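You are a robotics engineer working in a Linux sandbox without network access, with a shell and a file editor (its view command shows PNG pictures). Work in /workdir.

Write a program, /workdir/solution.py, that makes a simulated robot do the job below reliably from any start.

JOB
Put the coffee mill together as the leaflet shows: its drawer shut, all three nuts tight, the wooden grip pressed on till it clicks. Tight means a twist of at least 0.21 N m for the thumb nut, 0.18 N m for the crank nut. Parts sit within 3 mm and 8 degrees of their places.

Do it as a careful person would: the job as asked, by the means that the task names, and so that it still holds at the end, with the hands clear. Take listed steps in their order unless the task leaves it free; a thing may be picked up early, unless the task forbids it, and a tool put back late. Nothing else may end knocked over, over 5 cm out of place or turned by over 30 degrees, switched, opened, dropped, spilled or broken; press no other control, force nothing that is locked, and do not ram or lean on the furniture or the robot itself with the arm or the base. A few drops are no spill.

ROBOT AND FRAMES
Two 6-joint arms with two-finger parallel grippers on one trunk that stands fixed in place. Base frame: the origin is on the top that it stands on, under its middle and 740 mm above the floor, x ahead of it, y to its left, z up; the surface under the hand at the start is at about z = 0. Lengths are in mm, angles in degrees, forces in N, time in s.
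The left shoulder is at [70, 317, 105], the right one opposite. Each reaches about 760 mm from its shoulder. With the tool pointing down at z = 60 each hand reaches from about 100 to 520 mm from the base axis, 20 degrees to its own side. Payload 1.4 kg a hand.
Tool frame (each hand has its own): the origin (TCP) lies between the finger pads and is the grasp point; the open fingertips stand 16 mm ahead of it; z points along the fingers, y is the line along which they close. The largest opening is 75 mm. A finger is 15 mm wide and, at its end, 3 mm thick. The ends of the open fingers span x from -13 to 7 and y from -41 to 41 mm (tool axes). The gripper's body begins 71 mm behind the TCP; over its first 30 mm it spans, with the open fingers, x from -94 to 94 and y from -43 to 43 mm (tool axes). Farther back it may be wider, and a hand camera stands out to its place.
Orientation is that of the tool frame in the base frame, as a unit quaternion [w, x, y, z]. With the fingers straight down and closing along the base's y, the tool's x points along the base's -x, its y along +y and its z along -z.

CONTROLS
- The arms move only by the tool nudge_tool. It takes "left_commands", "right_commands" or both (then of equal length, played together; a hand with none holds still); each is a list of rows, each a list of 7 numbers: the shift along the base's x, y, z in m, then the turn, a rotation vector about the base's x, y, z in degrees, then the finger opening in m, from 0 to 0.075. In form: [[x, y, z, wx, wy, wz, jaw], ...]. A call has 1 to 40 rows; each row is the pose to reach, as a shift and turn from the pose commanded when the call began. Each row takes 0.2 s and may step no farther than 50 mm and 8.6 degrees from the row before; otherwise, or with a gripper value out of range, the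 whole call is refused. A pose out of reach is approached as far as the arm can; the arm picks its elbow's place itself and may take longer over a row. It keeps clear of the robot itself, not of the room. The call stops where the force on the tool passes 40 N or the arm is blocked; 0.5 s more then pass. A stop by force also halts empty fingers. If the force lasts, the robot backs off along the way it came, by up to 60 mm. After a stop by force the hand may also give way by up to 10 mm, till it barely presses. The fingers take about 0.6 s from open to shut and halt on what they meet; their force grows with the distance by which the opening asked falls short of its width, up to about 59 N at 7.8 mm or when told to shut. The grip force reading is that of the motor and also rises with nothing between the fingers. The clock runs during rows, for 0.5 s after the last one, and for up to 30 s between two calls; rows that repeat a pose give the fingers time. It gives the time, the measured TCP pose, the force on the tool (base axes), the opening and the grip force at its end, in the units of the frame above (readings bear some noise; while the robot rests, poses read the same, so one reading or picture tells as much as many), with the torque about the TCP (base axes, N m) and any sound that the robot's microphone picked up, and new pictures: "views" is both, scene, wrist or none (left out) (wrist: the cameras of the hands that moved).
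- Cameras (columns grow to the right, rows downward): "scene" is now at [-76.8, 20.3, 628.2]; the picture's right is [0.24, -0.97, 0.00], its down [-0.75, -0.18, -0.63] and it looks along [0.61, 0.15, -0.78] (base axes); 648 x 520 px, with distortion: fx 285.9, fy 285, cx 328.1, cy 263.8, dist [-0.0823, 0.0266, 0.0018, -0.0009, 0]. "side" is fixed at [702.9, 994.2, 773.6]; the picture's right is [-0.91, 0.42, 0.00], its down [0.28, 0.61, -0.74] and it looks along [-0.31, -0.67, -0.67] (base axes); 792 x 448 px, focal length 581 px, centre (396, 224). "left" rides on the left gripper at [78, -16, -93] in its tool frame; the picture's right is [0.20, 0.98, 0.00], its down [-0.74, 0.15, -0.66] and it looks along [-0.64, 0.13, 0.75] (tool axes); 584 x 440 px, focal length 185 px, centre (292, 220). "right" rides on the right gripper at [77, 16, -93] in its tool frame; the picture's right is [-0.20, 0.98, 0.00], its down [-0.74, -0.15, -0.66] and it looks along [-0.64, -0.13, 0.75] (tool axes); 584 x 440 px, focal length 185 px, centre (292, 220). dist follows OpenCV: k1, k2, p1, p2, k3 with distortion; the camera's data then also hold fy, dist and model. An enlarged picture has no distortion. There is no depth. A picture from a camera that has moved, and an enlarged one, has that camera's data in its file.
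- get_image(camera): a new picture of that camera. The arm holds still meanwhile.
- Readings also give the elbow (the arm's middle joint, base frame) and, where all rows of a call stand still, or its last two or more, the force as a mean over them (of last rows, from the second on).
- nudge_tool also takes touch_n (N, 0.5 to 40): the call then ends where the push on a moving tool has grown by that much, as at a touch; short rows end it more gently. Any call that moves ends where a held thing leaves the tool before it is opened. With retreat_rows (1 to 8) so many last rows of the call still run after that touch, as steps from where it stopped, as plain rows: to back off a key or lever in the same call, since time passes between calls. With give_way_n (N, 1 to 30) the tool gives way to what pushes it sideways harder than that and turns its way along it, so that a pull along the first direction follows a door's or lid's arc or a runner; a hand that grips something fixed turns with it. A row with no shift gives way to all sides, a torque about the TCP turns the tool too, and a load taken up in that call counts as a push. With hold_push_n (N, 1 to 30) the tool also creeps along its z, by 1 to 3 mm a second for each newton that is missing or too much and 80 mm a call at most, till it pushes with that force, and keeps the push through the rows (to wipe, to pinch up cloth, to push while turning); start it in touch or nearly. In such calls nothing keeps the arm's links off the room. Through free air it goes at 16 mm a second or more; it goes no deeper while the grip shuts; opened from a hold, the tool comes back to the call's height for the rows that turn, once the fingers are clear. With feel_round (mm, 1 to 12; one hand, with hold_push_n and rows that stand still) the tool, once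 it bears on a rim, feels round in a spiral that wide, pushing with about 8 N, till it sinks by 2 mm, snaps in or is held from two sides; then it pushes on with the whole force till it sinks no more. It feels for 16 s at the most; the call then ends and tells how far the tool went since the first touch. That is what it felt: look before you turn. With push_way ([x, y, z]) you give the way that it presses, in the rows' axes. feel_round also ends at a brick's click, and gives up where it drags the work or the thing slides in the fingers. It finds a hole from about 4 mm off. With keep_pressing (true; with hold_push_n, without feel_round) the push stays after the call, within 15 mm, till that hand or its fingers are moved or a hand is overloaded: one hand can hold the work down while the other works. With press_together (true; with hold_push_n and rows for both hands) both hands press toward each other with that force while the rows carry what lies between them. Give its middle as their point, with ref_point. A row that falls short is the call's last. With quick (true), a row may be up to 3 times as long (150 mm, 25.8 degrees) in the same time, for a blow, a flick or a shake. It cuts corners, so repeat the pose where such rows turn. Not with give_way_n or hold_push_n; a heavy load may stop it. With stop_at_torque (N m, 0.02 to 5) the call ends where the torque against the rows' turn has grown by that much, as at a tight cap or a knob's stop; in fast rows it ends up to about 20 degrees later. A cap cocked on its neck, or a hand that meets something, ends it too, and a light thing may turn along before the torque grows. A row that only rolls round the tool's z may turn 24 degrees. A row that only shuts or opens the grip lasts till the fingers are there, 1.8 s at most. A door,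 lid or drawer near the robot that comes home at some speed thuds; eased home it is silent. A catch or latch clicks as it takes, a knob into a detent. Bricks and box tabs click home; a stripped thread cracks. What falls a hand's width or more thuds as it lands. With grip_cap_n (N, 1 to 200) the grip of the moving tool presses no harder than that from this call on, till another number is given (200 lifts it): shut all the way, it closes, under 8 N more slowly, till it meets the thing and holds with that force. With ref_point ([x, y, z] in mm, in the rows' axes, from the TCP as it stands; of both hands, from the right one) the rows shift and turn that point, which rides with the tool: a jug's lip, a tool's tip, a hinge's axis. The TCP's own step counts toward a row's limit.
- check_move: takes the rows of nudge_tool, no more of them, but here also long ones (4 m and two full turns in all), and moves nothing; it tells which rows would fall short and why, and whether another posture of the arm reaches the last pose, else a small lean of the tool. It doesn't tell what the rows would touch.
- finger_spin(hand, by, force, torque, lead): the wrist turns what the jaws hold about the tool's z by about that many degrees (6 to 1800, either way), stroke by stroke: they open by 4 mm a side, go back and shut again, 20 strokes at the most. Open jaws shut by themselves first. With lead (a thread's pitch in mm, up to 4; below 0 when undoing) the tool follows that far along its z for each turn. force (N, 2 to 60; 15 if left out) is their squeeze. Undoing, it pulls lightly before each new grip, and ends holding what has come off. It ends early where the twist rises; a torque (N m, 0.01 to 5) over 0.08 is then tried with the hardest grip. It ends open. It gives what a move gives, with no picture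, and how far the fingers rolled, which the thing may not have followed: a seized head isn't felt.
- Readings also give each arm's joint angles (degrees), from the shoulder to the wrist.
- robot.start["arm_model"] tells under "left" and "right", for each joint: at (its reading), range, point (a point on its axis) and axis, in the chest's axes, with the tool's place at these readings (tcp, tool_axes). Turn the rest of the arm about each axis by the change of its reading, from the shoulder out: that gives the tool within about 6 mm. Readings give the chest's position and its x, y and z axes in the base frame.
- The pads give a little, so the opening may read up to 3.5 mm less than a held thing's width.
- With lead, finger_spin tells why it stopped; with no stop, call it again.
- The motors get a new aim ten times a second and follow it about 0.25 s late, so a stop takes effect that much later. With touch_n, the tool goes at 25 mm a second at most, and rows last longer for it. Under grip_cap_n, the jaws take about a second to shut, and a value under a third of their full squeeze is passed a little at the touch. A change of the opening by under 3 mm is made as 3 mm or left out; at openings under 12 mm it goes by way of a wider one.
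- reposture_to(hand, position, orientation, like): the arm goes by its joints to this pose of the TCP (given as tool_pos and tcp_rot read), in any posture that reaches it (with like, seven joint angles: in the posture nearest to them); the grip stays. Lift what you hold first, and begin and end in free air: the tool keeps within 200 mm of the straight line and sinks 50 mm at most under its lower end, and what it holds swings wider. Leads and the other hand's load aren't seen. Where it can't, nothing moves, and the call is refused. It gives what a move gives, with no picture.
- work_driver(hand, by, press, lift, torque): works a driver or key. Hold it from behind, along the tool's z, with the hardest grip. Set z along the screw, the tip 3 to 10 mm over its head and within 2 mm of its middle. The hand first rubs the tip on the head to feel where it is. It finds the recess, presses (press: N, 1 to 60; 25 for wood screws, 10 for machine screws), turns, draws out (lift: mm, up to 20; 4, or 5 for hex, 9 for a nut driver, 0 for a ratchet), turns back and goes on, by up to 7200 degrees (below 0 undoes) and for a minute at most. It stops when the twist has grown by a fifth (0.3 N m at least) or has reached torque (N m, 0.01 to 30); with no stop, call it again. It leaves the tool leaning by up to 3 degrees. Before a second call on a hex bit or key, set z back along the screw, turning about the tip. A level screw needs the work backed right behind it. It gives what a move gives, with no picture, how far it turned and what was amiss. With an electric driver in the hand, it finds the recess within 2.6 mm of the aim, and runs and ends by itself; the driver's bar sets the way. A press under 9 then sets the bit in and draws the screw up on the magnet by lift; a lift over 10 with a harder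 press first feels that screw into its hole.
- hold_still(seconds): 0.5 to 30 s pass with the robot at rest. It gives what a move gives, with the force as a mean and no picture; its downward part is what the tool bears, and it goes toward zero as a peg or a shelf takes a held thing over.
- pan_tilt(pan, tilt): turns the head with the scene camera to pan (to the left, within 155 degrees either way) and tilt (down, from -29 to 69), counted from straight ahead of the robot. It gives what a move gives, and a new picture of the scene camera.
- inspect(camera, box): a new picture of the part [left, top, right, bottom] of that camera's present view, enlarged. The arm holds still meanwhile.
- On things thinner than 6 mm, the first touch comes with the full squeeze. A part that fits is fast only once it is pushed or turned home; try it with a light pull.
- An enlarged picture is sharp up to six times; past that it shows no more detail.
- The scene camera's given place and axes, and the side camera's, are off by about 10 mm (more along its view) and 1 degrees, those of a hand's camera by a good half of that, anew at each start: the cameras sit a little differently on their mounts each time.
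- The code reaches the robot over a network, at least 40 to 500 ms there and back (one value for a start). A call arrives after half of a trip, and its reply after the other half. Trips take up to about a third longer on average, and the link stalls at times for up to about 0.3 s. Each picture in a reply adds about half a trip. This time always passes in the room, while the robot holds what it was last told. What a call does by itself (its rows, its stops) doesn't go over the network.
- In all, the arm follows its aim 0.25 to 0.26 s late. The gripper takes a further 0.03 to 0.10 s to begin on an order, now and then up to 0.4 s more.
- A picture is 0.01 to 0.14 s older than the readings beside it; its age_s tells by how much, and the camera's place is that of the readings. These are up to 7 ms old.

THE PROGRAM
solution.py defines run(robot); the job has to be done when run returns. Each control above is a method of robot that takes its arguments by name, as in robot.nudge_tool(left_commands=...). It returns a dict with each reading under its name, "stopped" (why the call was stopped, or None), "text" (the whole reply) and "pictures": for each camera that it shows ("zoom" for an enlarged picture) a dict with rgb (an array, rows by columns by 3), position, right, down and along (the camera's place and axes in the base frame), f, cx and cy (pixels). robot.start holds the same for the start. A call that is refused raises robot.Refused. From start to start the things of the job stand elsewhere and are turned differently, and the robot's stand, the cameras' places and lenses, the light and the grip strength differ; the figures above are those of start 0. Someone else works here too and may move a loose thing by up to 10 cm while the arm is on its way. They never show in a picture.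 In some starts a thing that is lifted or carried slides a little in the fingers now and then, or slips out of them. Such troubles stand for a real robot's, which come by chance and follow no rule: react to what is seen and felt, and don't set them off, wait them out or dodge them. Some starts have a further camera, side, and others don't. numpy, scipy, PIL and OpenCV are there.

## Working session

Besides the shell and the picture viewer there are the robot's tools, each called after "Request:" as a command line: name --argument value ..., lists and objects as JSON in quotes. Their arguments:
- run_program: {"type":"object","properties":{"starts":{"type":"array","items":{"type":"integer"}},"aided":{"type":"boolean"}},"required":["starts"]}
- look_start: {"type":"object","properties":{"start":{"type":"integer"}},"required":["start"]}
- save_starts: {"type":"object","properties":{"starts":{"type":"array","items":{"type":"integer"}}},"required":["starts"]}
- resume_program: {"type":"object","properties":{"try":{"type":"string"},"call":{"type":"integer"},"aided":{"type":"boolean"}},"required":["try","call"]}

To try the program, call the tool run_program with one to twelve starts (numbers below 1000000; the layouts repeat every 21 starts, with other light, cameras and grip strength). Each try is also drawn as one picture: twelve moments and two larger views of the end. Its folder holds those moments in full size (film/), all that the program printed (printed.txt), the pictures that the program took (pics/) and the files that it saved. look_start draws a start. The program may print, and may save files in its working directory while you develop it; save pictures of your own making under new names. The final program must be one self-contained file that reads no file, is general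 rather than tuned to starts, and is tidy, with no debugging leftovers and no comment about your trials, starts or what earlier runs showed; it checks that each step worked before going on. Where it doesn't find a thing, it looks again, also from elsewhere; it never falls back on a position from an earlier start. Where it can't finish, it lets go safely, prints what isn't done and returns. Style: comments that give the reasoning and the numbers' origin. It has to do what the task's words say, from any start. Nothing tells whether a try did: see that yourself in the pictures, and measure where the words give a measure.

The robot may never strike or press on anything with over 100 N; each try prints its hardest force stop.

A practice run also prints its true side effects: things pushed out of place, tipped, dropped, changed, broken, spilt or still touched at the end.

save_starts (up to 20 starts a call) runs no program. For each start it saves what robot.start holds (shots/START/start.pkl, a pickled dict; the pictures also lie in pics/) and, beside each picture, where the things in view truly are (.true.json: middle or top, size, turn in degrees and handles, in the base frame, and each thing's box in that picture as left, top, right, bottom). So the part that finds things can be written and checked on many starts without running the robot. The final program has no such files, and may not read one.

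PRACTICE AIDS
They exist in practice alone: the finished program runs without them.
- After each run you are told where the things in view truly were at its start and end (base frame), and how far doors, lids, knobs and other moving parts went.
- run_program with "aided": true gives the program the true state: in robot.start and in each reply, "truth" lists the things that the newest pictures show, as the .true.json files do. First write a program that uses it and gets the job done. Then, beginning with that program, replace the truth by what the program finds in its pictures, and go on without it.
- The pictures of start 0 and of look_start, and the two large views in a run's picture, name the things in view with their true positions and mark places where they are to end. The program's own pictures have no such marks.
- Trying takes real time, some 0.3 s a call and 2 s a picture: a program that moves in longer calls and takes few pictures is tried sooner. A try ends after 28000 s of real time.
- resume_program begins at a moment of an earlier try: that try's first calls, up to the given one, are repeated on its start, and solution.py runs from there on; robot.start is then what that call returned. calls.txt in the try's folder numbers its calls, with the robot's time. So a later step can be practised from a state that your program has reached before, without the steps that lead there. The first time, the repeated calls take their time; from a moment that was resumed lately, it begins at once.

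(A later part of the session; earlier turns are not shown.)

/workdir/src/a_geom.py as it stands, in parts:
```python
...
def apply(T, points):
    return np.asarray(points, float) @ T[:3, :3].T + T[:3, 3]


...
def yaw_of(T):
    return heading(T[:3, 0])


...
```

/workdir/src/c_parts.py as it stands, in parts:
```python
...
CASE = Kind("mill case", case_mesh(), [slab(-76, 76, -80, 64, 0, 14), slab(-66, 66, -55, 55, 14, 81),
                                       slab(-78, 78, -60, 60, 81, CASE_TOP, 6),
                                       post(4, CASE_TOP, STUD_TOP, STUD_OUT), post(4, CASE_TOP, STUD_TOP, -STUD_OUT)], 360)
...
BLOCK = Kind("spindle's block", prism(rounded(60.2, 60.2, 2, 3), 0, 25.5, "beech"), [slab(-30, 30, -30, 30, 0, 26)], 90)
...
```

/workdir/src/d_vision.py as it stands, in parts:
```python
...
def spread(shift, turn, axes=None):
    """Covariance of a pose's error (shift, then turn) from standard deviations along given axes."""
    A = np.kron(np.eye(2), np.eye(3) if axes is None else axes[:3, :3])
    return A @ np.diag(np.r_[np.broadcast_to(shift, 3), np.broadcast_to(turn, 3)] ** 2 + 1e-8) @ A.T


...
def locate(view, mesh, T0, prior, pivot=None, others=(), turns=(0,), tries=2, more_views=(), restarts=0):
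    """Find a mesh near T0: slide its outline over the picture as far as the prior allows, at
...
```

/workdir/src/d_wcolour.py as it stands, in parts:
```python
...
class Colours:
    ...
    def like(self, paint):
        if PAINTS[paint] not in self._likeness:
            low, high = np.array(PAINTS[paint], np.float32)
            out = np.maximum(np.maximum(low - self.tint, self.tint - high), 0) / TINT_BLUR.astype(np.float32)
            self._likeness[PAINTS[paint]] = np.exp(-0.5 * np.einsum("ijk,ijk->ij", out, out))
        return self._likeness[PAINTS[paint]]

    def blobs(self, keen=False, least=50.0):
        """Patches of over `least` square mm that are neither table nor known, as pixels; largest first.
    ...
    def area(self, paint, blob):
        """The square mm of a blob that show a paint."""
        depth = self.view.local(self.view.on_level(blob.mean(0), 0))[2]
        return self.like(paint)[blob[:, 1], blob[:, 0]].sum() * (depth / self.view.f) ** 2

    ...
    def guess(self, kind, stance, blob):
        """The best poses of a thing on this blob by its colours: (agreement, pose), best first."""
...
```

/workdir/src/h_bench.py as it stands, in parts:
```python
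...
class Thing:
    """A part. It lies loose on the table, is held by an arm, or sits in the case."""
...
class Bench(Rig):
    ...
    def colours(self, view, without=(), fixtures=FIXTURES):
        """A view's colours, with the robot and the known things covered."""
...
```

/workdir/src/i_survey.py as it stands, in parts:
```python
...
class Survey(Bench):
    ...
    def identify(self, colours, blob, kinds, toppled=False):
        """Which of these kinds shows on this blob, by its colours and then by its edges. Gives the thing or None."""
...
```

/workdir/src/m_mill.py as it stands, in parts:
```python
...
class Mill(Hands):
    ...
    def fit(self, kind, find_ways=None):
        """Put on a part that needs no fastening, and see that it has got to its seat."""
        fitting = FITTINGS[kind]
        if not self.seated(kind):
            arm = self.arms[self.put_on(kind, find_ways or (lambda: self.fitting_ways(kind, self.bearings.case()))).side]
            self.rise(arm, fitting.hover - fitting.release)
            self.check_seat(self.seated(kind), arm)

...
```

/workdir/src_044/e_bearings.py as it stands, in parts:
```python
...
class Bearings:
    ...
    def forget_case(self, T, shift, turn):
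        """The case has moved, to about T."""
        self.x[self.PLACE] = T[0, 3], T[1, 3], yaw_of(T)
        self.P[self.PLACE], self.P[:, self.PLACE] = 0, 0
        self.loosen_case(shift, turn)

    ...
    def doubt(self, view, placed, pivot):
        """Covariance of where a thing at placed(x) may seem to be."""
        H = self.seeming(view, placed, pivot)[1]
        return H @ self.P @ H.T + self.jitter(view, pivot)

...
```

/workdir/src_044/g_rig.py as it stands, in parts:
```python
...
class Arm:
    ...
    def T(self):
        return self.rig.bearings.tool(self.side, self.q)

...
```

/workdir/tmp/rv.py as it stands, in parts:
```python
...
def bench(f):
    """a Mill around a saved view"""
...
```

```bash
cd /workdir && cat > tmp/t2.py <<'EOF'
from tmp.rv import *
b,v=bench('runs/045_start151/v005.pkl')
print([t.kind.name for t in b.things], b.table_tints)
Mill.note=lambda s,k,fit,score,shown: print('   note',k.name,'cover %.2f strain %.1f'%(fit.cover,fit.strain),score,shown,apply(fit.T,k.middle).round(),round(yaw_of(fit.T)))
c=b.colours(v)
for blob in c.blobs()[:3]:
    print(len(blob),c.area('walnut',blob),CASE.paint_area,np.median(c.tint[blob[:,1],blob[:,0]],0))
    print([(round(s,2),T[:2,3].round(),round(yaw_of(T))) for s,T in c.guess(CASE,CASE.stances[0],blob)[:4]])
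    print(b.identify(c,blob,[CASE]))
cv2.imwrite('tmp/a.png',np.hstack([v.rgb[...,::-1],np.dstack([c.like('walnut')*255,c.like('table')*255,c.covered*255]).astype(np.uint8)]))
EOF
./py tmp/t2.py
```

```text
['leaflet'] {'scene': array([-0.05, -0.16,  4.91], dtype=float32), 'left': array([-0.05, -0.16,  5.1 ], dtype=float32), 'right': array([-0.07, -0.16,  5.14], dtype=float32)}
136033 26106.34787342322 43532.29642679834 [ 0.33 -0.07 -0.55]
[(0.82, array([420., -37.]), 180), (0.8, array([415., -39.]), 30), (0.75, array([419., -38.]), 0), (0.69, array([412., -50.]), 120)]
   note mill case cover 0.27 strain 2.0 [0.84] [1.] [408. -27.  52.] 178
   note mill case cover 0.18 strain 2.5 [-0.35] [0.41] [ 399. -172.   58.] 12
   note mill case cover 0.24 strain 1.6 [0.69] [1.] [408. -44.  52.] -1
None
3812 142.23592407851348 43532.29642679834 [ 0.8   0.04 -0.94]
[(0.14, array([ 492., -122.]), 150), (0.11, array([ 520., -143.]), -30), (0.11, array([ 534., -116.]), 60), (0.1, array([ 488., -115.]), 90)]
None
2491 0.4385642382299897 43532.29642679834 [ 0.11  0.09 -0.44]
[(0.18, array([556., 141.]), -120), (0.14, array([492., 142.]), 90), (0.11, array([545., 138.]), 150), (0.1, array([503., 219.]), 15)]
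None
```

View /workdir/tmp/a.png

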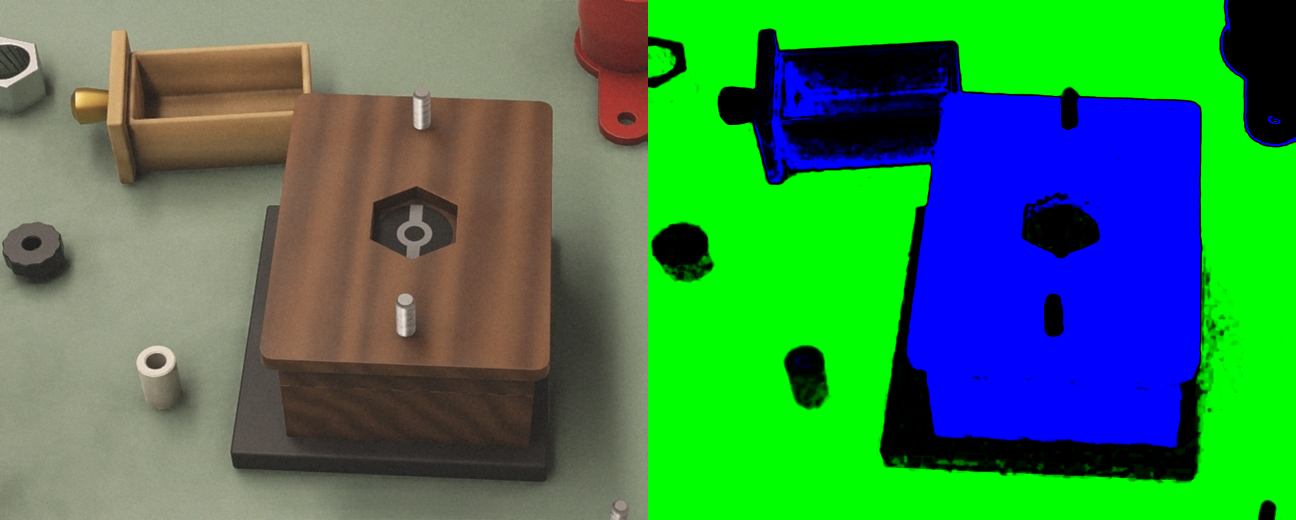

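```bash
cd /workdir && sed -n 1,299p src/d_vision.py
```

```text
# --------------------------------------------------------------------------------------
# Pictures, and fitting a mesh to the edges in them.
# --------------------------------------------------------------------------------------

class View:
    """An undistorted picture with its camera's pose (axes: right, down, along)."""

    def __init__(self, picture, camera=None):
        self.rgb = np.ascontiguousarray(picture["rgb"])
        self.f, self.centre = float(picture["f"]), vec(picture["cx"], picture["cy"]) - 0.5
        self.size = vec(*self.rgb.shape[1::-1])
        self.camera = camera_pose(picture) if camera is None else camera
        self.hiders = []            # meshes in the camera's own frame, such as the fingers
        self.blind = np.zeros(self.rgb.shape[:2], np.uint8)         # where the arms may show
        # The root lifts the faint edges between dark faces; the blur takes the grain out.
        self.smooth = cv2.GaussianBlur(np.sqrt(self.rgb.astype(np.float32) + 8) * 16, (0, 0), 0.9)
        self._blurred, self._grain = {1: self.smooth}, {}

    def local(self, points):
        return (np.asarray(points, float) - self.camera[:3, 3]) @ self.camera[:3, :3]

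    def pixels(self, local):
        return local[..., :2] / np.maximum(local[..., 2:], 1e-3) * self.f + self.centre

    def project(self, points):
        return self.pixels(self.local(points))

    def inside(self, pixels, margin=2):
        return ((pixels > margin) & (pixels < self.size - 1 - margin)).all(-1)

    def rays(self, pixels):
        d = (np.asarray(pixels, float) - self.centre) / self.f
        return np.concatenate([d, np.ones(d.shape[:-1] + (1,))], -1) @ self.camera[:3, :3].T

    def on_level(self, pixels, z):
        """Where the lines of sight through these pixels meet the height z."""
        d, eye = self.rays(pixels), self.camera[:3, 3]
        return eye + d * ((z - eye[2]) / np.minimum(d[..., 2:], -1e-3))

    def sample(self, pixels, image=None):
        at = np.asarray(pixels, np.float32)
        image = self.smooth if image is None else image
        # remap wants a picture of places, with sides under 32768.
        count = at.size // 2
        grid = np.resize(at, (count // 256 + 1, 256, 2))
        values = cv2.remap(image, grid, None, cv2.INTER_LINEAR, borderMode=cv2.BORDER_REPLICATE)
        return values.reshape(-1, *image.shape[2:])[:count].reshape(at.shape[:-1] + image.shape[2:])

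    def blurred(self, scale):
        if scale not in self._blurred:
            self._blurred[scale] = cv2.GaussianBlur(self.smooth, (0, 0), 0.6 * scale)
        return self._blurred[scale]

    def grain(self, shrink):
        """Edge directions (as doubled angles, so their sense doesn't count), each weighted from
        0 for a plain face to 1 for a clear edge, in the picture made `shrink` times smaller."""
        if shrink not in self._grain:
            image = np.ascontiguousarray(self.blurred(shrink)[::shrink, ::shrink])
            gx, gy = (cv2.Sobel(image, cv2.CV_32F, *d, scale=1 / 8) for d in ((1, 0), (0, 1)))
            xx, yy, xy = (gx * gx).sum(2), (gy * gy).sum(2), (gx * gy).sum(2)
            full = xx + yy + 16.0 * shrink ** 0.5
            self._grain[shrink] = np.dstack([(xx - yy) / full, 2 * xy / full])
        return self._grain[shrink]


def camera_pose(picture):
    u, _, vt = np.linalg.svd(np.column_stack([picture["right"], picture["down"], picture["along"]]))
    return pose(picture["position"], u @ vt)


def hidden(local_points, solids, tolerance=0.6):
    """Which points lie behind a face of these (points, faces) pairs, all in the camera's frame."""
    found = np.zeros(len(local_points), bool)
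    if not len(local_points):
        return found
    distance = np.linalg.norm(local_points, axis=1)
    rays = (local_points / distance[:, None]).astype(np.float32)
    for points, faces in solids:
        a, b, c = points[faces].transpose(1, 0, 2)
        walls = np.stack([np.cross(a, b), np.cross(b, c), np.cross(c, a)])
        volume = (walls[0] * c).sum(1)
        walls, volume = walls[:, volume < -1e-6].astype(np.float32), volume[volume < -1e-6]
        i, k = np.nonzero((rays @ walls[0].T <= 0) & (rays @ walls[1].T <= 0) & (rays @ walls[2].T <= 0))
        reach = volume[k] / np.minimum((walls[:, k].sum(0) * rays[i]).sum(1), -1e-9)
        found[i[reach < distance[i] - tolerance]] = True
    return found


def solids_in(view, mesh, T, others):
    placed = [(mesh, T)] + list(others)
    return [(view.local(apply(P, m.points)), m.faces) for m, P in placed] + [(m.points, m.faces) for m in view.hiders]


def outline(view, mesh, T, others=(), count=350):
    """Points spread evenly along the mesh's visible edges: (edge number, share of its length)."""
    local = view.local(apply(T, mesh.points))
    eye = apply(inv(T), view.camera[:3, 3])
    front = ((eye - mesh.points[mesh.faces[:, 0]]) * mesh.normals).sum(1) > 0
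    a, b, left, right = mesh.edges.T
    drawn = (front[left] != front[right]) | (mesh.creased & front[left])
    drawn = np.nonzero(drawn & (local[a, 2] > 12) & (local[b, 2] > 12))[0]
    if not len(drawn):
        return drawn, np.zeros(0)
    at = view.pixels(local)
    ends = np.cumsum(np.minimum(np.linalg.norm(at[a[drawn]] - at[b[drawn]], axis=1), 900) + 1e-9)
    marks = np.arange(0.5, ends[-1], max(2.0, ends[-1] / (3 * count)))
    k = np.searchsorted(ends, marks)
    share = 1 - (ends[k] - marks) / np.diff(ends, prepend=0)[k]
    edge = drawn[k]
    points = local[a[edge]] + share[:, None] * (local[b[edge]] - local[a[edge]])
    at = view.pixels(points)
    keep = np.nonzero(view.inside(at, 4) & (view.sample(at, view.blind) == 0))[0]
    keep = keep[np.linspace(0, len(keep) - 1, min(len(keep), 2 * count)).astype(int)]
    keep = keep[~hidden(points[keep], solids_in(view, mesh, T, others))]
    return edge[keep], share[keep]


def patches(view, mesh, T, others=(), count=200):
    """Points spread evenly over the mesh as it shows: the points, their paints, and whether each is in sight."""
    corners = mesh.points[mesh.faces]
    toward = apply(inv(T), view.camera[:3, 3]) - corners[:, 0]
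    shown = np.cumsum(np.maximum((toward * mesh.normals).sum(1), 0) * mesh.areas)
    face = np.searchsorted(shown, (np.arange(count) + 0.5) / count * shown[-1])
    points = np.einsum("nk,nkj->nj", np.random.default_rng(0).dirichlet((1, 1, 1), count), corners[face])
    own = ~hidden(view.local(apply(T, points)), solids_in(view, mesh, T, ())[:1])
    local = view.local(apply(T, points[own]))
    seen = (local[:, 2] > 12) & view.inside(view.pixels(local)) & ~hidden(local, solids_in(view, mesh, T, others)[1:])
    return points[own], mesh.paints_under(T[2, :3])[face[own]], seen


def edge_points(mesh, edge, share):
    """The points themselves and their edges' directions, in the mesh's frame."""
    a, b = mesh.points[mesh.edges[edge, 0]], mesh.points[mesh.edges[edge, 1]]
    return a + share[:, None] * (b - a), (b - a) / (np.linalg.norm(b - a, axis=1, keepdims=True) + 1e-12)


def drawn_at(view, T, points, directions):
    """Where edge points fall in the picture, and the unit normals of their edges there."""
    at = view.project(apply(T, points))
    run = view.project(apply(T, points + 0.1 * directions)) - at
    run /= np.linalg.norm(run, axis=1, keepdims=True) + 1e-12
    return at, np.c_[-run[:, 1], run[:, 0]]


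def nearest_edges(view, at, normals, reach):
    """For each point, the offset along its normal to the likeliest edge within reach (pixels),
    and how clear that edge is, from 0 to 1."""
    scale = 1 if reach < 8 else 2 if reach < 16 else 4      # a wide search heeds bold edges only
    steps = np.arange(-math.ceil(reach / scale) - 2, math.ceil(reach / scale) + 2.01, 0.5) * scale
    run = np.c_[normals[:, 1], -normals[:, 0]]
    line = at[:, None] + steps[None, :, None] * normals[:, None]
    profile = sum(view.sample(line + s * run[:, None], view.blurred(scale)) for s in (-2.0, 0.0, 2.0)) / 3
    slope = np.linalg.norm(profile[:, 4:] - profile[:, :-4], axis=2) / 2
    before, here, after = slope[:, :-2], slope[:, 1:-1], slope[:, 2:]
    offsets = steps[3:-3]
    clear = here ** 2 / (here ** 2 + 3.0 ** 2 * scale)
    worth = np.where((here >= before) & (here > after), clear * np.exp(-0.5 * (offsets / (0.6 * reach)) ** 2), 0)
    i, k = np.arange(len(at)), worth.argmax(1)
    fine = 0.25 * (before - after)[i, k] / np.minimum((before - 2 * here + after)[i, k], -1e-6)
    return offsets[k] + scale * np.clip(fine, -0.25, 0.25), np.where(worth[i, k] > 0, clear[i, k], 0)


def best_shifts(view, at, normals, reach, shrink, count=1):
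    """The shifts of the whole outline, within reach (pixels), that lay it best on the edges."""
    grain = view.grain(shrink)
    r = int(reach / shrink) + 1
    spots = np.round(at / shrink).astype(int)
    low, high = spots.min(0), spots.max(0) + 1
    template = np.zeros((high[1] - low[1], high[0] - low[0], 2), np.float32)
    np.add.at(template, (spots[:, 1] - low[1], spots[:, 0] - low[0]),
              np.c_[normals[:, 0] ** 2 - normals[:, 1] ** 2, 2 * normals[:, 0] * normals[:, 1]])
    padded = np.pad(grain, ((r + 1, r + 1), (r + 1, r + 1), (0, 0)))
    window = padded[low[1] + 1:high[1] + 2 * r + 1, low[0] + 1:high[0] + 2 * r + 1]
    score = cv2.matchTemplate(np.ascontiguousarray(window), template, cv2.TM_CCORR) / len(at)
    y, x = np.mgrid[-r:r + 1, -r:r + 1]
    score *= 1 - 0.15 * (x * x + y * y) / r ** 2
    peaks = np.argwhere(score == ndimage.maximum_filter(score, 5))
    peaks = peaks[np.argsort(-score[peaks[:, 0], peaks[:, 1]])[:count]]
    return [(float(score[j, i]), vec(i - r, j - r) * shrink) for j, i in peaks]


def spread(shift, turn, axes=None):
    """Covariance of a pose's error (shift, then turn) from standard deviations along given axes."""
    A = np.kron(np.eye(2), np.eye(3) if axes is None else axes[:3, :3])
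    return A @ np.diag(np.r_[np.broadcast_to(shift, 3), np.broadcast_to(turn, 3)] ** 2 + 1e-8) @ A.T


def stepped(T, step, pivot):
    """T after a step (shift, turn about the pivot) in base axes."""
    return shifted(turned(T, step[3:], pivot), step[:3])


def motion_rows(view, world, pivot):
    """How the pixels of these points move with each of a step's six numbers."""
    local = view.local(world)
    dx = np.c_[np.ones(len(local)), np.zeros(len(local)), -local[:, 0] / local[:, 2]]
    dy = np.c_[np.zeros(len(local)), np.ones(len(local)), -local[:, 1] / local[:, 2]]
    d = np.stack([dx, dy], 1) @ view.camera[:3, :3].T * (view.f / local[:, 2])[:, None, None]
    return np.concatenate([d, np.cross((world - pivot)[:, None], d) * np.pi / 180], 2)


class Fit:
    """A fitted pose: its covariance, and the share of the outline that lies on real edges."""

    def __init__(self, T, cover=0.0, count=0, covariance=None, step=None, strain=0.0):
        self.T, self.cover, self.count, self.covariance = T, cover, count, covariance
        self.step, self.strain = np.zeros(6) if step is None else step, strain

    @property
    def p(self):
        return self.T[:3, 3]

    def merit(self):
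        return self.cover - 0.004 * self.strain ** 2


def refine(views, mesh, T0, prior, pivot, others=(), step=None, reaches=(7, 5, 3.5, 2.5, 2), count=350):
    """Gauss-Newton on the distances between the drawn and the seen edges, held toward T0 by the prior."""
    step = np.zeros(6) if step is None else step.copy()
    stiffness = np.linalg.inv(prior)
    fit = Fit(T0)
    for round_, reach in enumerate(reaches):
        T = stepped(T0, step, pivot)
        if round_ in (0, len(reaches) - 3):
            marks = [edge_points(mesh, *outline(view, mesh, T, others, count)) for view in views]
        rows, misses, clears = [], [], []
        for view, (points, directions) in zip(views, marks):
            if len(points):
                at, normals = drawn_at(view, T, points, directions)
                miss, clear = nearest_edges(view, at, normals, reach)
                rows.append(np.einsum("nk,nkj->nj", normals, motion_rows(view, apply(T, points), pivot + step[:3])))
                misses.append(miss)
                clears.append(clear)
        if sum(map(len, misses)) < 12:
            return Fit(T)
        J, miss, clear = np.vstack(rows), np.concatenate(misses), np.concatenate(clears)
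        change = np.zeros(6)
        for _ in range(4):
            left = miss - J @ change
            # Neighbouring points err alike, so all of them together count as 60 of 0.5 px each.
            weight = clear / (1 + (left / (0.3 * reach)) ** 2) ** 2 * min(1, 60 / len(miss)) / max(0.5, reach / 8) ** 2
            information = J.T @ (J * weight[:, None]) + stiffness
            change = np.linalg.solve(information, J.T @ (weight * miss) - stiffness @ step)
        step += change
        cover = float(np.mean(clear * np.exp(-0.5 * ((miss - J @ change) / 1.2) ** 2)))
        fit = Fit(stepped(T0, step, pivot), cover, len(miss), np.linalg.inv(information), step,
                  float(np.sqrt(step @ stiffness @ step)))
    return fit


def locate(view, mesh, T0, prior, pivot=None, others=(), turns=(0,), tries=2, more_views=(), restarts=0):
    """Find a mesh near T0: slide its outline over the picture as far as the prior allows, at
    each of the turns about the vertical, then refine the best places from coarse to fine.
    Restarts shake the best fit loose from where it may have caught on the wrong edges."""
    pivot = apply(T0, mesh.points.mean(0)) if pivot is None else pivot
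    starts = []
    for turn in turns:
        T = turned(T0, turn * Z, pivot)
        points, directions = edge_points(mesh, *outline(view, mesh, T, others, 200))
        if len(points) < 12:
            continue
        rows = motion_rows(view, apply(T, points), pivot)
        G = rows.mean(0)
        scatter = G @ prior @ G.T + np.eye(2) * 0.01
        reach = min(3 * math.sqrt(np.linalg.eigvalsh(scatter)[1]) + 3, 300)
        gain = prior @ G.T @ np.linalg.inv(scatter)
        # What a shift can't mend: how far the outline may still be warped, in pixels.
        rest = prior - gain @ G @ prior
        warp = math.sqrt(np.einsum("nki,ij,nkj->", rows, rest, rows) / len(rows))
        # The outline is tried nearer and farther too, along the way it warps most.
        root = np.linalg.cholesky(rest + 1e-9 * np.eye(6))
        worst = root @ np.linalg.svd(rows.reshape(-1, 6) @ root, full_matrices=False)[2][0]
        for share in (0,) if warp < 2 else (0, -1.2, 1.2) if warp < 6 else (0, -0.7, 0.7, -1.4, 1.4, -2.1, 2.1):
            at, normals = drawn_at(view, stepped(T, share * worst, pivot), points, directions)
            seen = view.inside(at)
            if seen.sum() >= 12:
                shrink = 4 if warp > 6 else 2 if warp > 2 or reach > 60 and np.ptp(at, axis=0).max() > 70 else 1
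                starts += [(score * (1 - 0.02 * share ** 2), T, share * worst + gain @ shift, warp)
                           for score, shift in best_shifts(view, at[seen], normals[seen], reach, shrink, tries)]
    starts.sort(key=lambda start: -start[0])
    fits = [refine([view, *more_views], mesh, T, prior, pivot, others, step,
                   [r for r in (24, 16, 11) if r < 2 * warp] + [7, 5, 3.5, 2.5, 2])
            for score, T, step, warp in starts[:tries] if score > 0.6 * starts[0][0]]
    best = max(fits, key=Fit.merit, default=Fit(T0))
    dice = np.random.default_rng(0)
    for attempt in range(restarts if fits else 0):
        # Two starts that end at one well covered place are enough.
        if best.cover > 0.6 and sum(fit.cover > best.cover - 0.03 for fit in fits) >= 2:
            break
        origin = stepped(best.T, np.r_[-best.step[:3], 0, 0, 0], pivot)
        origin = stepped(origin, np.r_[0, 0, 0, -best.step[3:]], pivot)
        shake = np.linalg.cholesky(prior) @ dice.normal(0, 0.25 + 0.25 * (attempt % 3), 6)
        # The outline's middle stays where it was found; only its warp changes.
        fits.append(refine([view, *more_views], mesh, origin, prior, pivot, others, best.step + shake - gain @ G @ shake,
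                           [r for r in (32, 24, 16, 16, 11, 11) if r < 3 * warp] + [7, 7, 5, 3.5, 2.5, 2], 200))
        best = max(fits, key=Fit.merit)
    return best
```

```bash
cd /workdir && cat > tmp/t2.py <<'EOF'
from tmp.rv import *
b,v=bench('runs/045_start151/v005.pkl')
c=b.colours(v); blob=c.blobs()[0]; kind=CASE
for s,T in c.guess(CASE,CASE.stances[0],blob)[:3]:
    thing=Thing(kind,T,b); b.bearings.forget_case(T,1,1); slide=1.5+kind.radius/15
    thing=Thing(BLOCK,T,b); mid=apply(T,CASE.middle)
    for f,rs in ((.25,0),(.25,6),(1,0),(1,6),(2,6)):
        t0=time.time()
        prior=b.bearings.doubt(v,thing.placed,mid)*f+spread((slide,slide,.3),(.2,.2,6))
        fit=locate(v,kind.mesh,T,prior,mid,(),(0,-6,6),3,restarts=rs)
        print(round(yaw_of(T)),f,rs,'%.2f %.1f'%(fit.cover,fit.strain),fit.step.round(1),'%.1fs'%(time.time()-t0))
EOF
./py tmp/t2.py
```

```text
180 0.25 0 0.74 3.9 [-24.9   1.1  20.3  -0.3  -0.8  -1.2] 0.1s
180 0.25 6 0.75 3.9 [-25.    1.1  20.4  -0.4  -0.9  -1.2] 0.1s
180 1 0 0.74 2.6 [-25.    1.1  20.4  -0.4  -0.9  -1.2] 0.1s
180 1 6 0.74 2.6 [-25.    1.1  20.4  -0.4  -0.9  -1.2] 0.1s
180 2 6 0.74 2.1 [-25.    1.1  20.4  -0.4  -0.9  -1.2] 0.1s
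30 0.25 0 0.20 2.7 [ -3.2  10.   -5.1   0.1   0.1 -14.5] 0.1s
30 0.25 6 0.23 3.4 [ -9.5  11.3   3.3   0.3   0.  -18.1] 0.2s
30 1 0 0.21 3.2 [-15.8  19.1  11.6   1.2   0.1 -15.4] 0.1s
30 1 6 0.26 3.9 [-16.9  11.9  10.7   0.2  -0.1 -21.4] 0.2s
30 2 6 0.27 3.5 [-19.1  14.   14.1   0.6  -0.1 -19.7] 0.2s
0 0.25 0 0.53 3.5 [-26.    1.9  20.9  -0.3  -0.3  -1.1] 0.1s
0 0.25 6 0.66 4.0 [-25.8   1.9  20.5  -0.3  -0.8  -1.2] 0.1s
0 1 0 0.66 2.7 [-26.    1.9  20.7  -0.4  -0.8  -1.2] 0.1s
0 1 6 0.66 2.7 [-26.    1.9  20.7  -0.4  -0.8  -1.2] 0.1s
0 2 6 0.66 2.1 [-26.    1.9  20.7  -0.4  -0.9  -1.2] 0.1s
```

```bash
cd /workdir && cat src/f_room.py; ./lg 045_start153 "STEP 11" | cut -c1-220 | head -70
```

```text
# --------------------------------------------------------------------------------------
# Keeping clear. The arm is a heap of balls (x, y, z, radius); everything else is blocks.
# --------------------------------------------------------------------------------------

def finger_balls():
    balls = []
    for z in (13.9, 10, 5, 0, -6, -13, -21, -30, -40, -50):
        front, back, thick = (np.interp(z, FINGER[:, 0], FINGER[:, k]) for k in (2, 3, 5))
        radius = thick / 2
        count = int((front - back) / max(5, 1.5 * radius)) + 1
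        balls += [(x, radius, z, radius) for x in np.linspace(back + 0.7 * radius, front - 0.7 * radius, count)]
    return np.array(balls + [(x, 16, -60, 12) for x in np.linspace(-84, -4, 6)])


FINGER_BALLS = finger_balls()
FINGERS = slice(12, 12 + 2 * len(FINGER_BALLS))         # where they are among a whole arm's balls
# The rack housing and the motor behind it, each with 3 mm to spare.
BODY_BALLS = np.array([(x, y, -74, 15) for x in np.linspace(-79, -9, 5) for y in np.linspace(-34, 34, 5)]
                      + [(-44, 0, z, 34) for z in (-100, -125, -150)] + [(-76, 0, -105, 20)])
# What is always there: the head's pole, and the arms' columns and foot plates.
POLE = [post(45, 0, 70), post(28, 70, 700)]
FOOT = [post(52, 0, 150), slab(-39, 39, -102, 102, 0, 11)]
FIXTURES = [lathe([(52, 0), (52, 20), (28, 70)], "black", False, 12), lathe([(26, z) for z in range(0, 560, 60)], "black", False, 12).at(pose(R=ry(-16)))] + [
    mesh.at(flat(*ARM_FOOT[side][:2])) for side in SIDES
    for mesh in (cuboid(-37, 37, -101, 101, 0, 8, "black"), lathe([(42, 0), (56, 80), (56, 150)], "black", False, 12))]
SPHERE = np.array([unit(v) for v in itertools.product((-1, 0, 1), repeat=3) if any(v)])


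def hand_balls(gap, camera):
    one = FINGER_BALLS + (0, gap / 2, 0, 0)
    stalk = [(*(vec(-16, 0, -110) * (1 - share) + camera * share), 8) for share in np.linspace(0.1, 0.85, 7)]
    return np.vstack([one, one * (1, -1, 1, 1), BODY_BALLS, stalk, [(*(camera + (5, 0, -6)), 19)]])


def link_balls(side, q):
    """Balls of the upper arm, forearm and wrist, with 8 mm to spare; and the tool's pose."""
    shoulder, elbow, wrist, cross, T = arm_points(side, q)
    knee = elbow + rz(q[0]) @ ry(q[1] + q[2]) @ vec(FOREARM[0], 0, 55)
    steps = np.linspace(0, 1, 5)[:, None]
    centres = np.vstack([shoulder + (0.2 + 0.8 * steps) * (elbow - shoulder), knee + steps * (wrist - knee), (wrist + cross) / 2, cross])
    return np.c_[centres, [50] * 5 + [42] * 5 + [45, 45]], T


def placed_blocks(blocks, T):
    """Blocks in the base frame: x, y, cosine, sine, half length, half width, rounding, bottom, top."""
    blocks = np.asarray(blocks, float)
    centres = apply(T, np.c_[blocks[:, :2], np.zeros(len(blocks))])
    return np.c_[centres[:, :2], np.tile(T[:2, 0], (len(blocks), 1)), blocks[:, 2:5], blocks[:, 5:] + T[2, 3]]


def gaps_to(blocks, balls):
    """The distance from each ball (rows) to each block (columns); below 0 they overlap."""
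    dx, dy = balls[:, :1] - blocks[:, 0], balls[:, 1:2] - blocks[:, 1]
    u = np.abs(dx * blocks[:, 2] + dy * blocks[:, 3]) - blocks[:, 4]
    v = np.abs(dy * blocks[:, 2] - dx * blocks[:, 3]) - blocks[:, 5]
    aside = np.hypot(np.maximum(u, 0), np.maximum(v, 0)) + np.minimum(np.maximum(u, v), 0) - blocks[:, 6]
    above = np.maximum(blocks[:, 7] - balls[:, 2:3], balls[:, 2:3] - blocks[:, 8])
    return np.hypot(np.maximum(aside, 0), np.maximum(above, 0)) + np.minimum(np.maximum(aside, above), 0) - balls[:, 3:]


def blocks_near(blocks, balls):
    reach = blocks[:, 4:7].sum(1, keepdims=True) + 60
    return ((blocks[:, :2] + reach > balls[:, :2].min(0)) & (blocks[:, :2] - reach < balls[:, :2].max(0))).all(1)


def least_gap(balls, others):
    return float((cdist(balls[:, :3], others[:, :3]) - balls[:, 3:] - others[:, 3]).min())


def balls_of(kind):
    """Balls that fill a part's blocks, for when it is carried."""
    balls = []
    for x, y, a, b, rounding, low, high in kind.blocks:
        half = vec(a + rounding, b + rounding, (high - low) / 2)
        radius = min(half.min(), 12)
        grid = [np.linspace(-h + radius, h - radius, math.ceil((h - radius) / max(radius, 6)) + 1) for h in half]
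        for u, v, w in itertools.product(*grid):
            out = math.hypot(u, v) / max(rounding - radius, 1e-6) if a == b == 0 else 0
            balls.append((x + u / max(out, 1), y + v / max(out, 1), (low + high) / 2 + w, radius))
    return np.array(balls)


class Room:
    """What one arm has to keep clear of, and paths through it."""

    def __init__(self, side, camera, blocks, other_arm, limits=()):
        self.side, self.camera, self.other_arm = side, camera, other_arm
        own, other = (placed_blocks(FOOT, flat(*ARM_FOOT[name][:2])) for name in (side, SIDES[side == "left"]))
        self.column, self.solids = own[:1], np.vstack([placed_blocks(POLE, np.eye(4)), own[1:], other, *blocks])
        self.robot = np.vstack([self.solids[:len(POLE)], own, other, placed_blocks([post(75, 0, 400)], flat(*other[0, :2]))])
        self.limits = np.vstack([np.empty((0, 9)), *limits])        # the wall and the like, which the upper arm can't reach
        self._hands = {}

    def balls(self, q, gap, load=None):
        """The arm at these true joint angles; `load` is balls in the tool frame."""
        if gap not in self._hands:
            self._hands[gap] = hand_balls(gap, self.camera)
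        hand = self._hands[gap] if load is None else np.vstack([self._hands[gap], load])
        links, T = link_balls(self.side, q)
        return np.vstack([links, np.c_[apply(T, hand[:, :3]), hand[:, 3]]])

    def gaps(self, q, balls):
        """The clearance of each ball."""
        links, hand = balls[:FINGERS.start], balls[FINGERS.start:]
        gaps = balls[:, 2] - balls[:, 3]
        # With the wrist over its own column, the controller no longer knows which way to swing.
        own = min(gaps_to(self.column, hand).min() - 3, least_gap(hand[-40:], links[:4]),
                  ((links[[9, 11], :2] - ARM_FOOT[self.side][:2]) @ along(q[0])[:2]).min() - 50)
        # The controller itself keeps the arm off the robot, so a third of the margin does there.
        gaps[0] = min(gaps[0], 3 * own, gaps_to(self.limits, balls[4:]).min(initial=999))
        if self.other_arm is not None:
            # It wants up to 45 mm between the arms, and the usual margin of 18 then leaves 55.
            gaps[0] = min(gaps[0], 0.4 * (least_gap(balls[::2], self.other_arm) - 10))
        near = blocks_near(self.solids, balls)
        return np.minimum(gaps, gaps_to(self.solids[near], balls).min(1)) if near.any() else gaps

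    def crowding(self, balls):
        """By how much the arm comes within 55 mm of the robot, where the controller may refuse to go."""
        return max(55 - gaps_to(self.robot, balls[5::2]).min(), 0)

    def at_joints(self, q, gap, load=None):
        return float(self.gaps(q, self.balls(q, gap, load)).min())

    def at(self, T, gap, load=None):
        """The clearance at a tool pose; -99 if it is out of reach."""
        q = solve_arm(self.side, T)
        return -99.0 if q is None or (q < JOINT_LOW).any() or (q > JOINT_HIGH).any() else self.at_joints(q, gap, load)

    def free_share(self, a, b, gap, load, margin):
        """How much of the straight run between two sets of joint angles keeps the margin."""
        # The most that any point of the arm moves, in mm for each degree of each joint.
        travel = float(np.abs(b - a) @ vec(11, 11, 8, 5, 3.5, 2.2))
        done = good = 0.0
        while done < travel:
            clear = self.at_joints(a + (b - a) * done / travel, gap, load)
            if clear < margin:
                return good / travel
            good = done
            done += max(6.0, min(clear, 60) - margin / 2)
        return 1.0

    def path(self, a, b, gap, load=None, margin=18):
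        """Joint angles to pass through from a to b, or None. Grows a tree from each end till they meet."""
        # The ends may lie close to things, so each first rises to where the margin holds.
        ends = [self.way_out(q, gap, load, margin) for q in (a, b)]
        margin = min(margin, *(self.at_joints(end[-1], gap, load) - 1 for end in ends))
        if margin < 2:
            return None

        def share(p, q):
            return self.free_share(p, q, gap, load, margin)

        def grow(tree, goal, partly):
            """Gives the new branch, if it gets to the goal."""
            branch = min(tree, key=lambda branch: norm(branch[-1] - goal))
            got = share(branch[-1], goal)
            if got == 1 or partly and got * norm(goal - branch[-1]) > 6:
                tree.append(branch + [goal if got == 1 else branch[-1] + 0.75 * got * (goal - branch[-1])])
                return tree[-1] if got == 1 else None

        dice = np.random.default_rng(0)
        trees = [[[end[-1]]] for end in ends]
        way = [ends[0][-1], ends[1][-1]] if share(ends[0][-1], ends[1][-1]) == 1 else None
        for attempt in range(2000):
            if way:
                break
            # Halfway and higher is tried first; later the guesses stray ever farther.
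            guess = a + (b - a) * dice.uniform(-0.1, 1.1, 6) + dice.normal(0, min(8 + attempt, 40), 6) - vec(0, 20, 5, 15, 0, 0) * dice.uniform(0, 1.5)
            guess = np.clip(guess, JOINT_LOW + vec(0, 0, 15, 0, 0, 0), JOINT_HIGH)
            # The hand never points within 40 degrees of straight up.
            if guess[1:4].sum() > 40 and self.at_joints(guess, gap, load) >= margin:
                grown = [grow(tree, guess, attempt > 60) for tree in trees]
                if all(grown):
                    way = grown[0] + grown[1][-2::-1]
        if way is None:
            return None
        short = [way[0]]
        while len(way) > 1:
            way = way[next(k for k in range(len(way) - 1, 0, -1) if k == 1 or share(way[0], way[k]) == 1):]
            short.append(way[0])
        return ends[0][:-1] + short + ends[1][-2::-1]

    def way_out(self, q, gap, load, margin):
        """Short steps from q, to ever more clearance, till the margin holds."""
        way, clear = [q], self.at_joints(q, gap, load)
        while clear < margin + 2 and len(way) < 16:
            T = forward(self.side, way[-1])
            inward = unit((ARM_FOOT[self.side] - T[:3, 3]) * (1, 1, 0))
            directions = [unit(d) for d in (Z, -T[:3, 2], Z + inward, inward, Z - inward, Z + T[:3, 1], Z - T[:3, 1], inward - Z / 4)]
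            # Fingers that straddle something gain nothing till they are past it.
            for count in range(1, 7):
                gaps = [self.at(shifted(T, 8 * count * d), gap, load) for d in directions]
                if max(gaps, default=-99) > clear + 0.3:
                    break
                directions = [d for d, kept in zip(directions, gaps) if kept > clear - 0.7]
            else:
                break
            way += [solve_arm(self.side, shifted(T, 8 * (k + 1) * directions[np.argmax(gaps)])) for k in range(count)]
            clear = max(gaps)
        return way
STEP 11 tighten the first thumb nut #497 689s cpu 51 real 908
 > take_thing #501 689s cpu 51 thumb nut way(right lean 41 w29 score 20 extra blk [])
 sight_loose v163 #503 thumb nut right => fit(0.61 n276 s2.3 [-3.7 -0.4 2. 0.2 -0.1 3.6]) 
 sight_held v164 #508 right => fit(0.60 n249 s1.0 [ 0.3 -0.2 0.3 1.7 -0.3 0.1]) 
 !! #510 705s nudge_tool None ["right joints allow a turn about the tool's z of: [120.0, -110.0]", 'heard: thud']
 DROP thumb nut #513 710s [ 466.1 -122.4 382.9] in case frame [ -8.1 -55.6 382.9] [([690.0, -52.0, 15.0], -69.0, 90), ([546.0, 25.0, 16.0], -144.0, 117)]
 TROUBLE #513 710s dropped for practice ['fasten_thumb_nut', 'fasten', 'put_on', 'travel', '_follow2']
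 > find_all #522 721s cpu 53 
 FOUND thumb nut [557.5 24.9 14.4] -115 v174
 > confirm #527 725s cpu 53 thumb nut
 sight_loose v175 #529 thumb nut right => None 
 > forget #529 730s cpu 56 thumb nut
 FOUND thumb nut [ 566.1 -100.6 14.4] -141 v202
 > confirm #562 759s cpu 60 thumb nut
 sight_loose v203 #564 thumb nut right => None 
 > forget #564 763s cpu 62 thumb nut
 !! #589 790s nudge_tool None ["right hand out of reach, approached as far as the arm can: row 30 (row 30: the arm would meet the robot's body; short by 6.0 mm and 2.0 de
 !! #596 796s nudge_tool None ["right hand out of reach, approached as far as the arm can: row 15 (row 15: the arm would meet the robot's body; short by 3.0 mm and 1.0 de
 TROUBLE #596 796s the arm would meet the robot ['check_things', 'w', 'find_all', 'park', 'travel', '_follow2', 'follow', 'glide', 'play']
 !! #606 802s nudge_tool None ["right hand out of reach, approached as far as the arm can: row 1 (row 1: the arm would meet the robot's body; short by 3.0 mm and 2.0 degr
 TROUBLE #606 802s the arm would meet the robot ['check_things', 'park', 'travel', '_follow2', 'follow', 'glide', 'play']
 !! #616 807s nudge_tool None ["right hand out of reach, approached as far as the arm can: row 1 (row 1: the arm would meet the robot's body; short by 5.0 mm and 2.0 degr
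 TROUBLE #616 807s the arm would meet the robot ['check_things', 'park', 'travel', '_follow2', 'follow', 'glide', 'play']
 !! #626 812s nudge_tool None ["right hand out of reach, approached as far as the arm can: row 1 (row 1: the arm would meet the robot's body; short by 4.0 mm and 2.0 degr
 TROUBLE #626 812s the arm would meet the robot ['check_things', 'park', 'travel', '_follow2', 'follow', 'glide', 'play']
 !! #636 818s nudge_tool None ["right hand out of reach, approached as far as the arm can: row 1 (row 1: the arm would meet the robot's body; short by 4.0 mm and 2.0 degr
 TROUBLE #636 818s the arm would meet the robot ['check_things', 'park', 'travel', '_follow2', 'follow', 'glide', 'play']
 !! #646 823s nudge_tool None ["right hand out of reach, approached as far as the arm can: row 1 (row 1: the arm would meet the robot's body; short by 4.0 mm and 2.0 degr
 TROUBLE #646 823s the arm would meet the robot ['check_things', 'park', 'travel', '_follow2', 'follow', 'glide', 'play']
 !! #656 828s nudge_tool None ["right hand out of reach, approached as far as the arm can: row 1 (row 1: the arm would meet the robot's body; short by 5.0 mm and 2.0 degr
 TROUBLE #656 828s the arm would meet the robot ['check_things', 'park', 'travel', '_follow2', 'follow', 'glide', 'play']
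 !! #666 834s nudge_tool None ["right hand out of reach, approached as far as the arm can: row 1 (row 1: the arm would meet the robot's body; short by 4.0 mm and 2.0 degr
 TROUBLE #666 834s the arm would meet the robot ['check_things', 'park', 'travel', '_follow2', 'follow', 'glide', 'play']
 !! #676 839s nudge_tool None ["right hand out of reach, approached as far as the arm can: row 1 (row 1: the arm would meet the robot's body; short by 4.0 mm and 2.0 degr
 TROUBLE #676 839s the arm would meet the robot ['check_things', 'park', 'travel', '_follow2', 'follow', 'glide', 'play']
 !! #686 844s nudge_tool None ["right hand out of reach, approached as far as the arm can: row 1 (row 1: the arm would meet the robot's body; short by 5.0 mm and 2.0 degr
 TROUBLE #686 844s the arm would meet the robot ['check_things', 'park', 'travel', '_follow2', 'follow', 'glide', 'play']
 !! #696 850s nudge_tool None ["right hand out of reach, approached as far as the arm can: row 1 (row 1: the arm would meet the robot's body; short by 4.0 mm and 2.0 degr
 TROUBLE #696 850s the arm would meet the robot ['check_things', 'park', 'travel', '_follow2', 'follow', 'glide', 'play']
 !! #706 855s nudge_tool None ["right hand out of reach, approached as far as the arm can: row 1 (row 1: the arm would meet the robot's body; short by 4.0 mm and 2.0 degr
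 TROUBLE #706 855s the arm would meet the robot ['check_things', 'park', 'travel', '_follow2', 'follow', 'glide', 'play']
 !! #716 860s nudge_tool None ["right hand out of reach, approached as far as the arm can: row 1 (row 1: the arm would meet the robot's body; short by 4.0 mm and 2.0 degr
 TROUBLE #716 860s the arm would meet the robot ['check_things', 'park', 'travel', '_follow2', 'follow', 'glide', 'play']
 !! #726 866s nudge_tool None ["right hand out of reach, approached as far as the arm can: row 1 (row 1: the arm would meet the robot's body; short by 4.0 mm and 2.0 degr
 TROUBLE #726 866s the arm would meet the robot ['check_things', 'park', 'travel', '_follow2', 'follow', 'glide', 'play']
 !! #736 871s nudge_tool None ["right hand out of reach, approached as far as the arm can: row 1 (row 1: the arm would meet the robot's body; short by 4.0 mm and 2.0 degr
 TROUBLE #736 871s the arm would meet the robot ['check_things', 'park', 'travel', '_follow2', 'follow', 'glide', 'play']
 !! #746 876s nudge_tool None ["right hand out of reach, approached as far as the arm can: row 1 (row 1: the arm would meet the robot's body; short by 4.0 mm and 2.0 degr
 TROUBLE #746 876s the arm would meet the robot ['check_things', 'park', 'travel', '_follow2', 'follow', 'glide', 'play']
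 !! #756 881s nudge_tool None ["right hand out of reach, approached as far as the arm can: row 1 (row 1: the arm would meet the robot's body; short by 4.0 mm and 2.0 degr
 TROUBLE #756 881s the arm would meet the robot ['check_things', 'park', 'travel', '_follow2', 'follow', 'glide', 'play']
 !! #766 887s nudge_tool None ["right hand out of reach, approached as far as the arm can: row 1 (row 1: the arm would meet the robot's body; short by 5.0 mm and 2.0 degr
 TROUBLE #766 887s the arm would meet the robot ['check_things', 'park', 'travel', '_follow2', 'follow', 'glide', 'play']
 !! #776 892s nudge_tool None ["right hand out of reach, approached as far as the arm can: row 1 (row 1: the arm would meet the robot's body; short by 4.0 mm and 2.0 degr
 TROUBLE #776 892s the arm would meet the robot ['check_things', 'park', 'travel', '_follow2', 'follow', 'glide', 'play']
 !! #786 898s nudge_tool None ["right hand out of reach, approached as far as the arm can: row 1 (row 1: the arm would meet the robot's body; short by 5.0 mm and 2.0 degr
 TROUBLE #786 898s the arm would meet the robot ['check_things', 'park', 'travel', '_follow2', 'follow', 'glide', 'play']
 !! #796 903s nudge_tool None ["right hand out of reach, approached as far as the arm can: row 1 (row 1: the arm would meet the robot's body; short by 4.0 mm and 2.0 degr
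 TROUBLE #796 903s the arm would meet the robot ['check_things', 'park', 'travel', '_follow2', 'follow', 'glide', 'play']
 !! #806 908s nudge_tool None ["right hand out of reach, approached as far as the arm can: row 1 (row 1: the arm would meet the robot's body; short by 4.0 mm and 2.0 degr
 TROUBLE #806 908s the arm would meet the robot ['check_things', 'park', 'travel', '_follow2', 'follow', 'glide', 'play']
 !! #816 914s nudge_tool None ["right hand out of reach, approached as far as the arm can: row 1 (row 1: the arm would meet the robot's body; short by 4.0 mm and 2.0 degr
 TROUBLE #816 914s the arm would meet the robot ['check_things', 'park', 'travel', '_follow2', 'follow', 'glide', 'play']
 !! #826 919s nudge_tool None ["right hand out of reach, approached as far as the arm can: row 1 (row 1: the arm would meet the robot's body; short by 4.0 mm and 2.0 degr
 TROUBLE #826 919s the arm would meet the robot ['check_things', 'park', 'travel', '_follow2', 'follow', 'glide', 'play']
 !! #836 924s nudge_tool None ["right hand out of reach, approached as far as the arm can: row 1 (row 1: the arm would meet the robot's body; short by 4.0 mm and 2.0 degr
 TROUBLE #836 924s the arm would meet the robot ['check_things', 'park', 'travel', '_follow2', 'follow', 'glide', 'play']
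 !! #846 930s nudge_tool None ["right hand out of reach, approached as far as the arm can: row 1 (row 1: the arm would meet the robot's body; short by 4.0 mm and 2.0 degr
 TROUBLE #846 930s the arm would meet the robot ['check_things', 'park', 'travel', '_follow2', 'follow', 'glide', 'play']
 !! #856 935s nudge_tool None ["right hand out of reach, approached as far as the arm can: row 1 (row 1: the arm would meet the robot's body; short by 5.0 mm and 2.0 degr
```

```bash
cd /workdir && grep -E "^#(58[5-9]|59[0-9]|606) .*nudge" runs/045_start153/replies.txt | sed 's/"right joints allow[^"]*"//' | cut -c1-420; grep -n "^JOINT_\|^FOREARM\|^UPPER\|^WRIST\|^ARM_FOOT" src/a_geom.py; sed -n '/^def arm_points/,$p' src/a_geom.py; echo; cat runs/0[34]*/replies.txt | grep -c "robot's body"; cat runs/04[125]*/replies.txt | grep "nudge_tool.*robot's body" | wc -l
```

```text
#586 782.7 [1068] nudge_tool [9] ["left joints allow a turn about the tool's z of: [140.0, -130.0]"] ('left', [243.0, 260.1, 266.3], [-0.2, 1.0, 1.5], 45.2, 0.0, [9.7, -38.4, 0.0, 103.4, 71.2, 88.0, 3.4])
#589 790.5 [1077] nudge_tool [31] ["right hand out of reach, approached as far as the arm can: row 30 (row 30: the arm would meet the robot's body; short by 6.0 mm and 2.0 degrees)", ] ('right', [-101.4, -69.1, 153.7], [-1.1, 1.2, 0.7], 0.0, 35.3, [126.0, -8.8, 0.0, 106.4, 60.6, 97.0, 20.2])
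#596 796.5 [1088] nudge_tool [40] ["right hand out of reach, approached as far as the arm can: row 15 (row 15: the arm would meet the robot's body; short by 3.0 mm and 1.0 degrees)", ] ('right', [-14.3, -294.1, 102.6], [-1.0, 0.8, 2.4], 0.0, 34.7, [143.4, -36.6, 0.0, 135.6, 87.1, 64.5, -54.6])
#597 797.2 [1089] nudge_tool [1] ["left joints allow a turn about the tool's z of: [140.0, -130.0]"] ('left', [243.0, 260.0, 266.1], [0.0, 0.8, -0.5], 45.2, 0.0, [9.7, -38.4, 0.0, 103.4, 71.2, 88.0, 3.4])
#598 798.0 [1089] nudge_tool [1] [] ('right', [-14.0, -294.2, 102.6], [-0.4, 0.9, 0.9], 0.0, 34.9, [143.4, -36.7, 0.0, 135.6, 87.2, 64.5, -54.6])
#606 801.6 [1102] nudge_tool [32] ["right hand out of reach, approached as far as the arm can: row 1 (row 1: the arm would meet the robot's body; short by 3.0 mm and 2.0 degrees)", ] ('right', [-14.5, -293.8, 102.3], [-0.2, -1.0, -1.1], 0.0, 34.8, [143.3, -36.5, 0.0, 135.6, 87.0, 64.5, -54.2])
130:ARM_FOOT = {"left": vec(60, 300, 105), "right": vec(60, -300, 105)}
133:FOREARM_LENGTH = norm(FOREARM)
134:FOREARM_BEND = math.degrees(math.atan2(-FOREARM[0], FOREARM[2]))
137:JOINT_LOW = vec(-144, -84, FOREARM_BEND + 15, -84, -80, -114)
138:JOINT_HIGH = vec(144, 114, 171, 85, 80, 114)
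def arm_points(side, q):
    """Shoulder, elbow, wrist, the wrist's crossing point, and the tool's pose."""
    R = rz(q[0])
    shoulder = ARM_FOOT[side] + R[:, 0] * SHOULDER_OUT
    elbow = shoulder + R @ ry(q[1])[:, 2] * UPPER_ARM
    wrist = elbow + R @ ry(q[1] + q[2]) @ FOREARM
    R = R @ ry(q[1] + q[2] + q[3])
    cross = wrist + R[:, 2] * WRIST
    R = R @ rx(q[4]) @ rz(q[5])
    return shoulder, elbow, wrist, cross, pose(cross + R @ HAND, R)


def forward(side, q):
    return arm_points(side, q)[4]


def solve_arm(side, T):
    """Joint angles for a tool pose, whatever their ranges; None if the arm is too short."""
    d = T[:3, 3] - T[:3, :3] @ HAND - ARM_FOOT[side]
    azimuth = heading(d)
    M = rz(-azimuth) @ T[:3, :3]
    yaw = math.asin(max(-1.0, min(1.0, -M[1, 2])))
    pitch = math.atan2(M[0, 2], M[2, 2]) % (2 * math.pi)
    roll = math.atan2(M[1, 0], M[1, 1])
    out = math.hypot(d[0], d[1]) - SHOULDER_OUT - WRIST * math.sin(pitch)
    up = d[2] - WRIST * math.cos(pitch)
    cosine = (out ** 2 + up ** 2 - UPPER_ARM ** 2 - FOREARM_LENGTH ** 2) / (2 * UPPER_ARM * FOREARM_LENGTH)
    if abs(cosine) > 1:
        return None
    bend = math.acos(cosine)
    shoulder = math.atan2(out, up) - math.atan2(FOREARM_LENGTH * math.sin(bend), UPPER_ARM + FOREARM_LENGTH * cosine)
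    shoulder, elbow = math.degrees(shoulder), math.degrees(bend) + FOREARM_BEND
    return vec(azimuth, shoulder, elbow, math.degrees(pitch) - shoulder - elbow, math.degrees(yaw), math.degrees(roll))


def slack(side, T):
    """Degrees that the tightest joint has left at this tool pose; below 0 it is out of reach."""
    q = solve_arm(side, T)
    return -99.0 if q is None else float(min((q - JOINT_LOW).min(), (JOINT_HIGH - q).min()))

359
129
```

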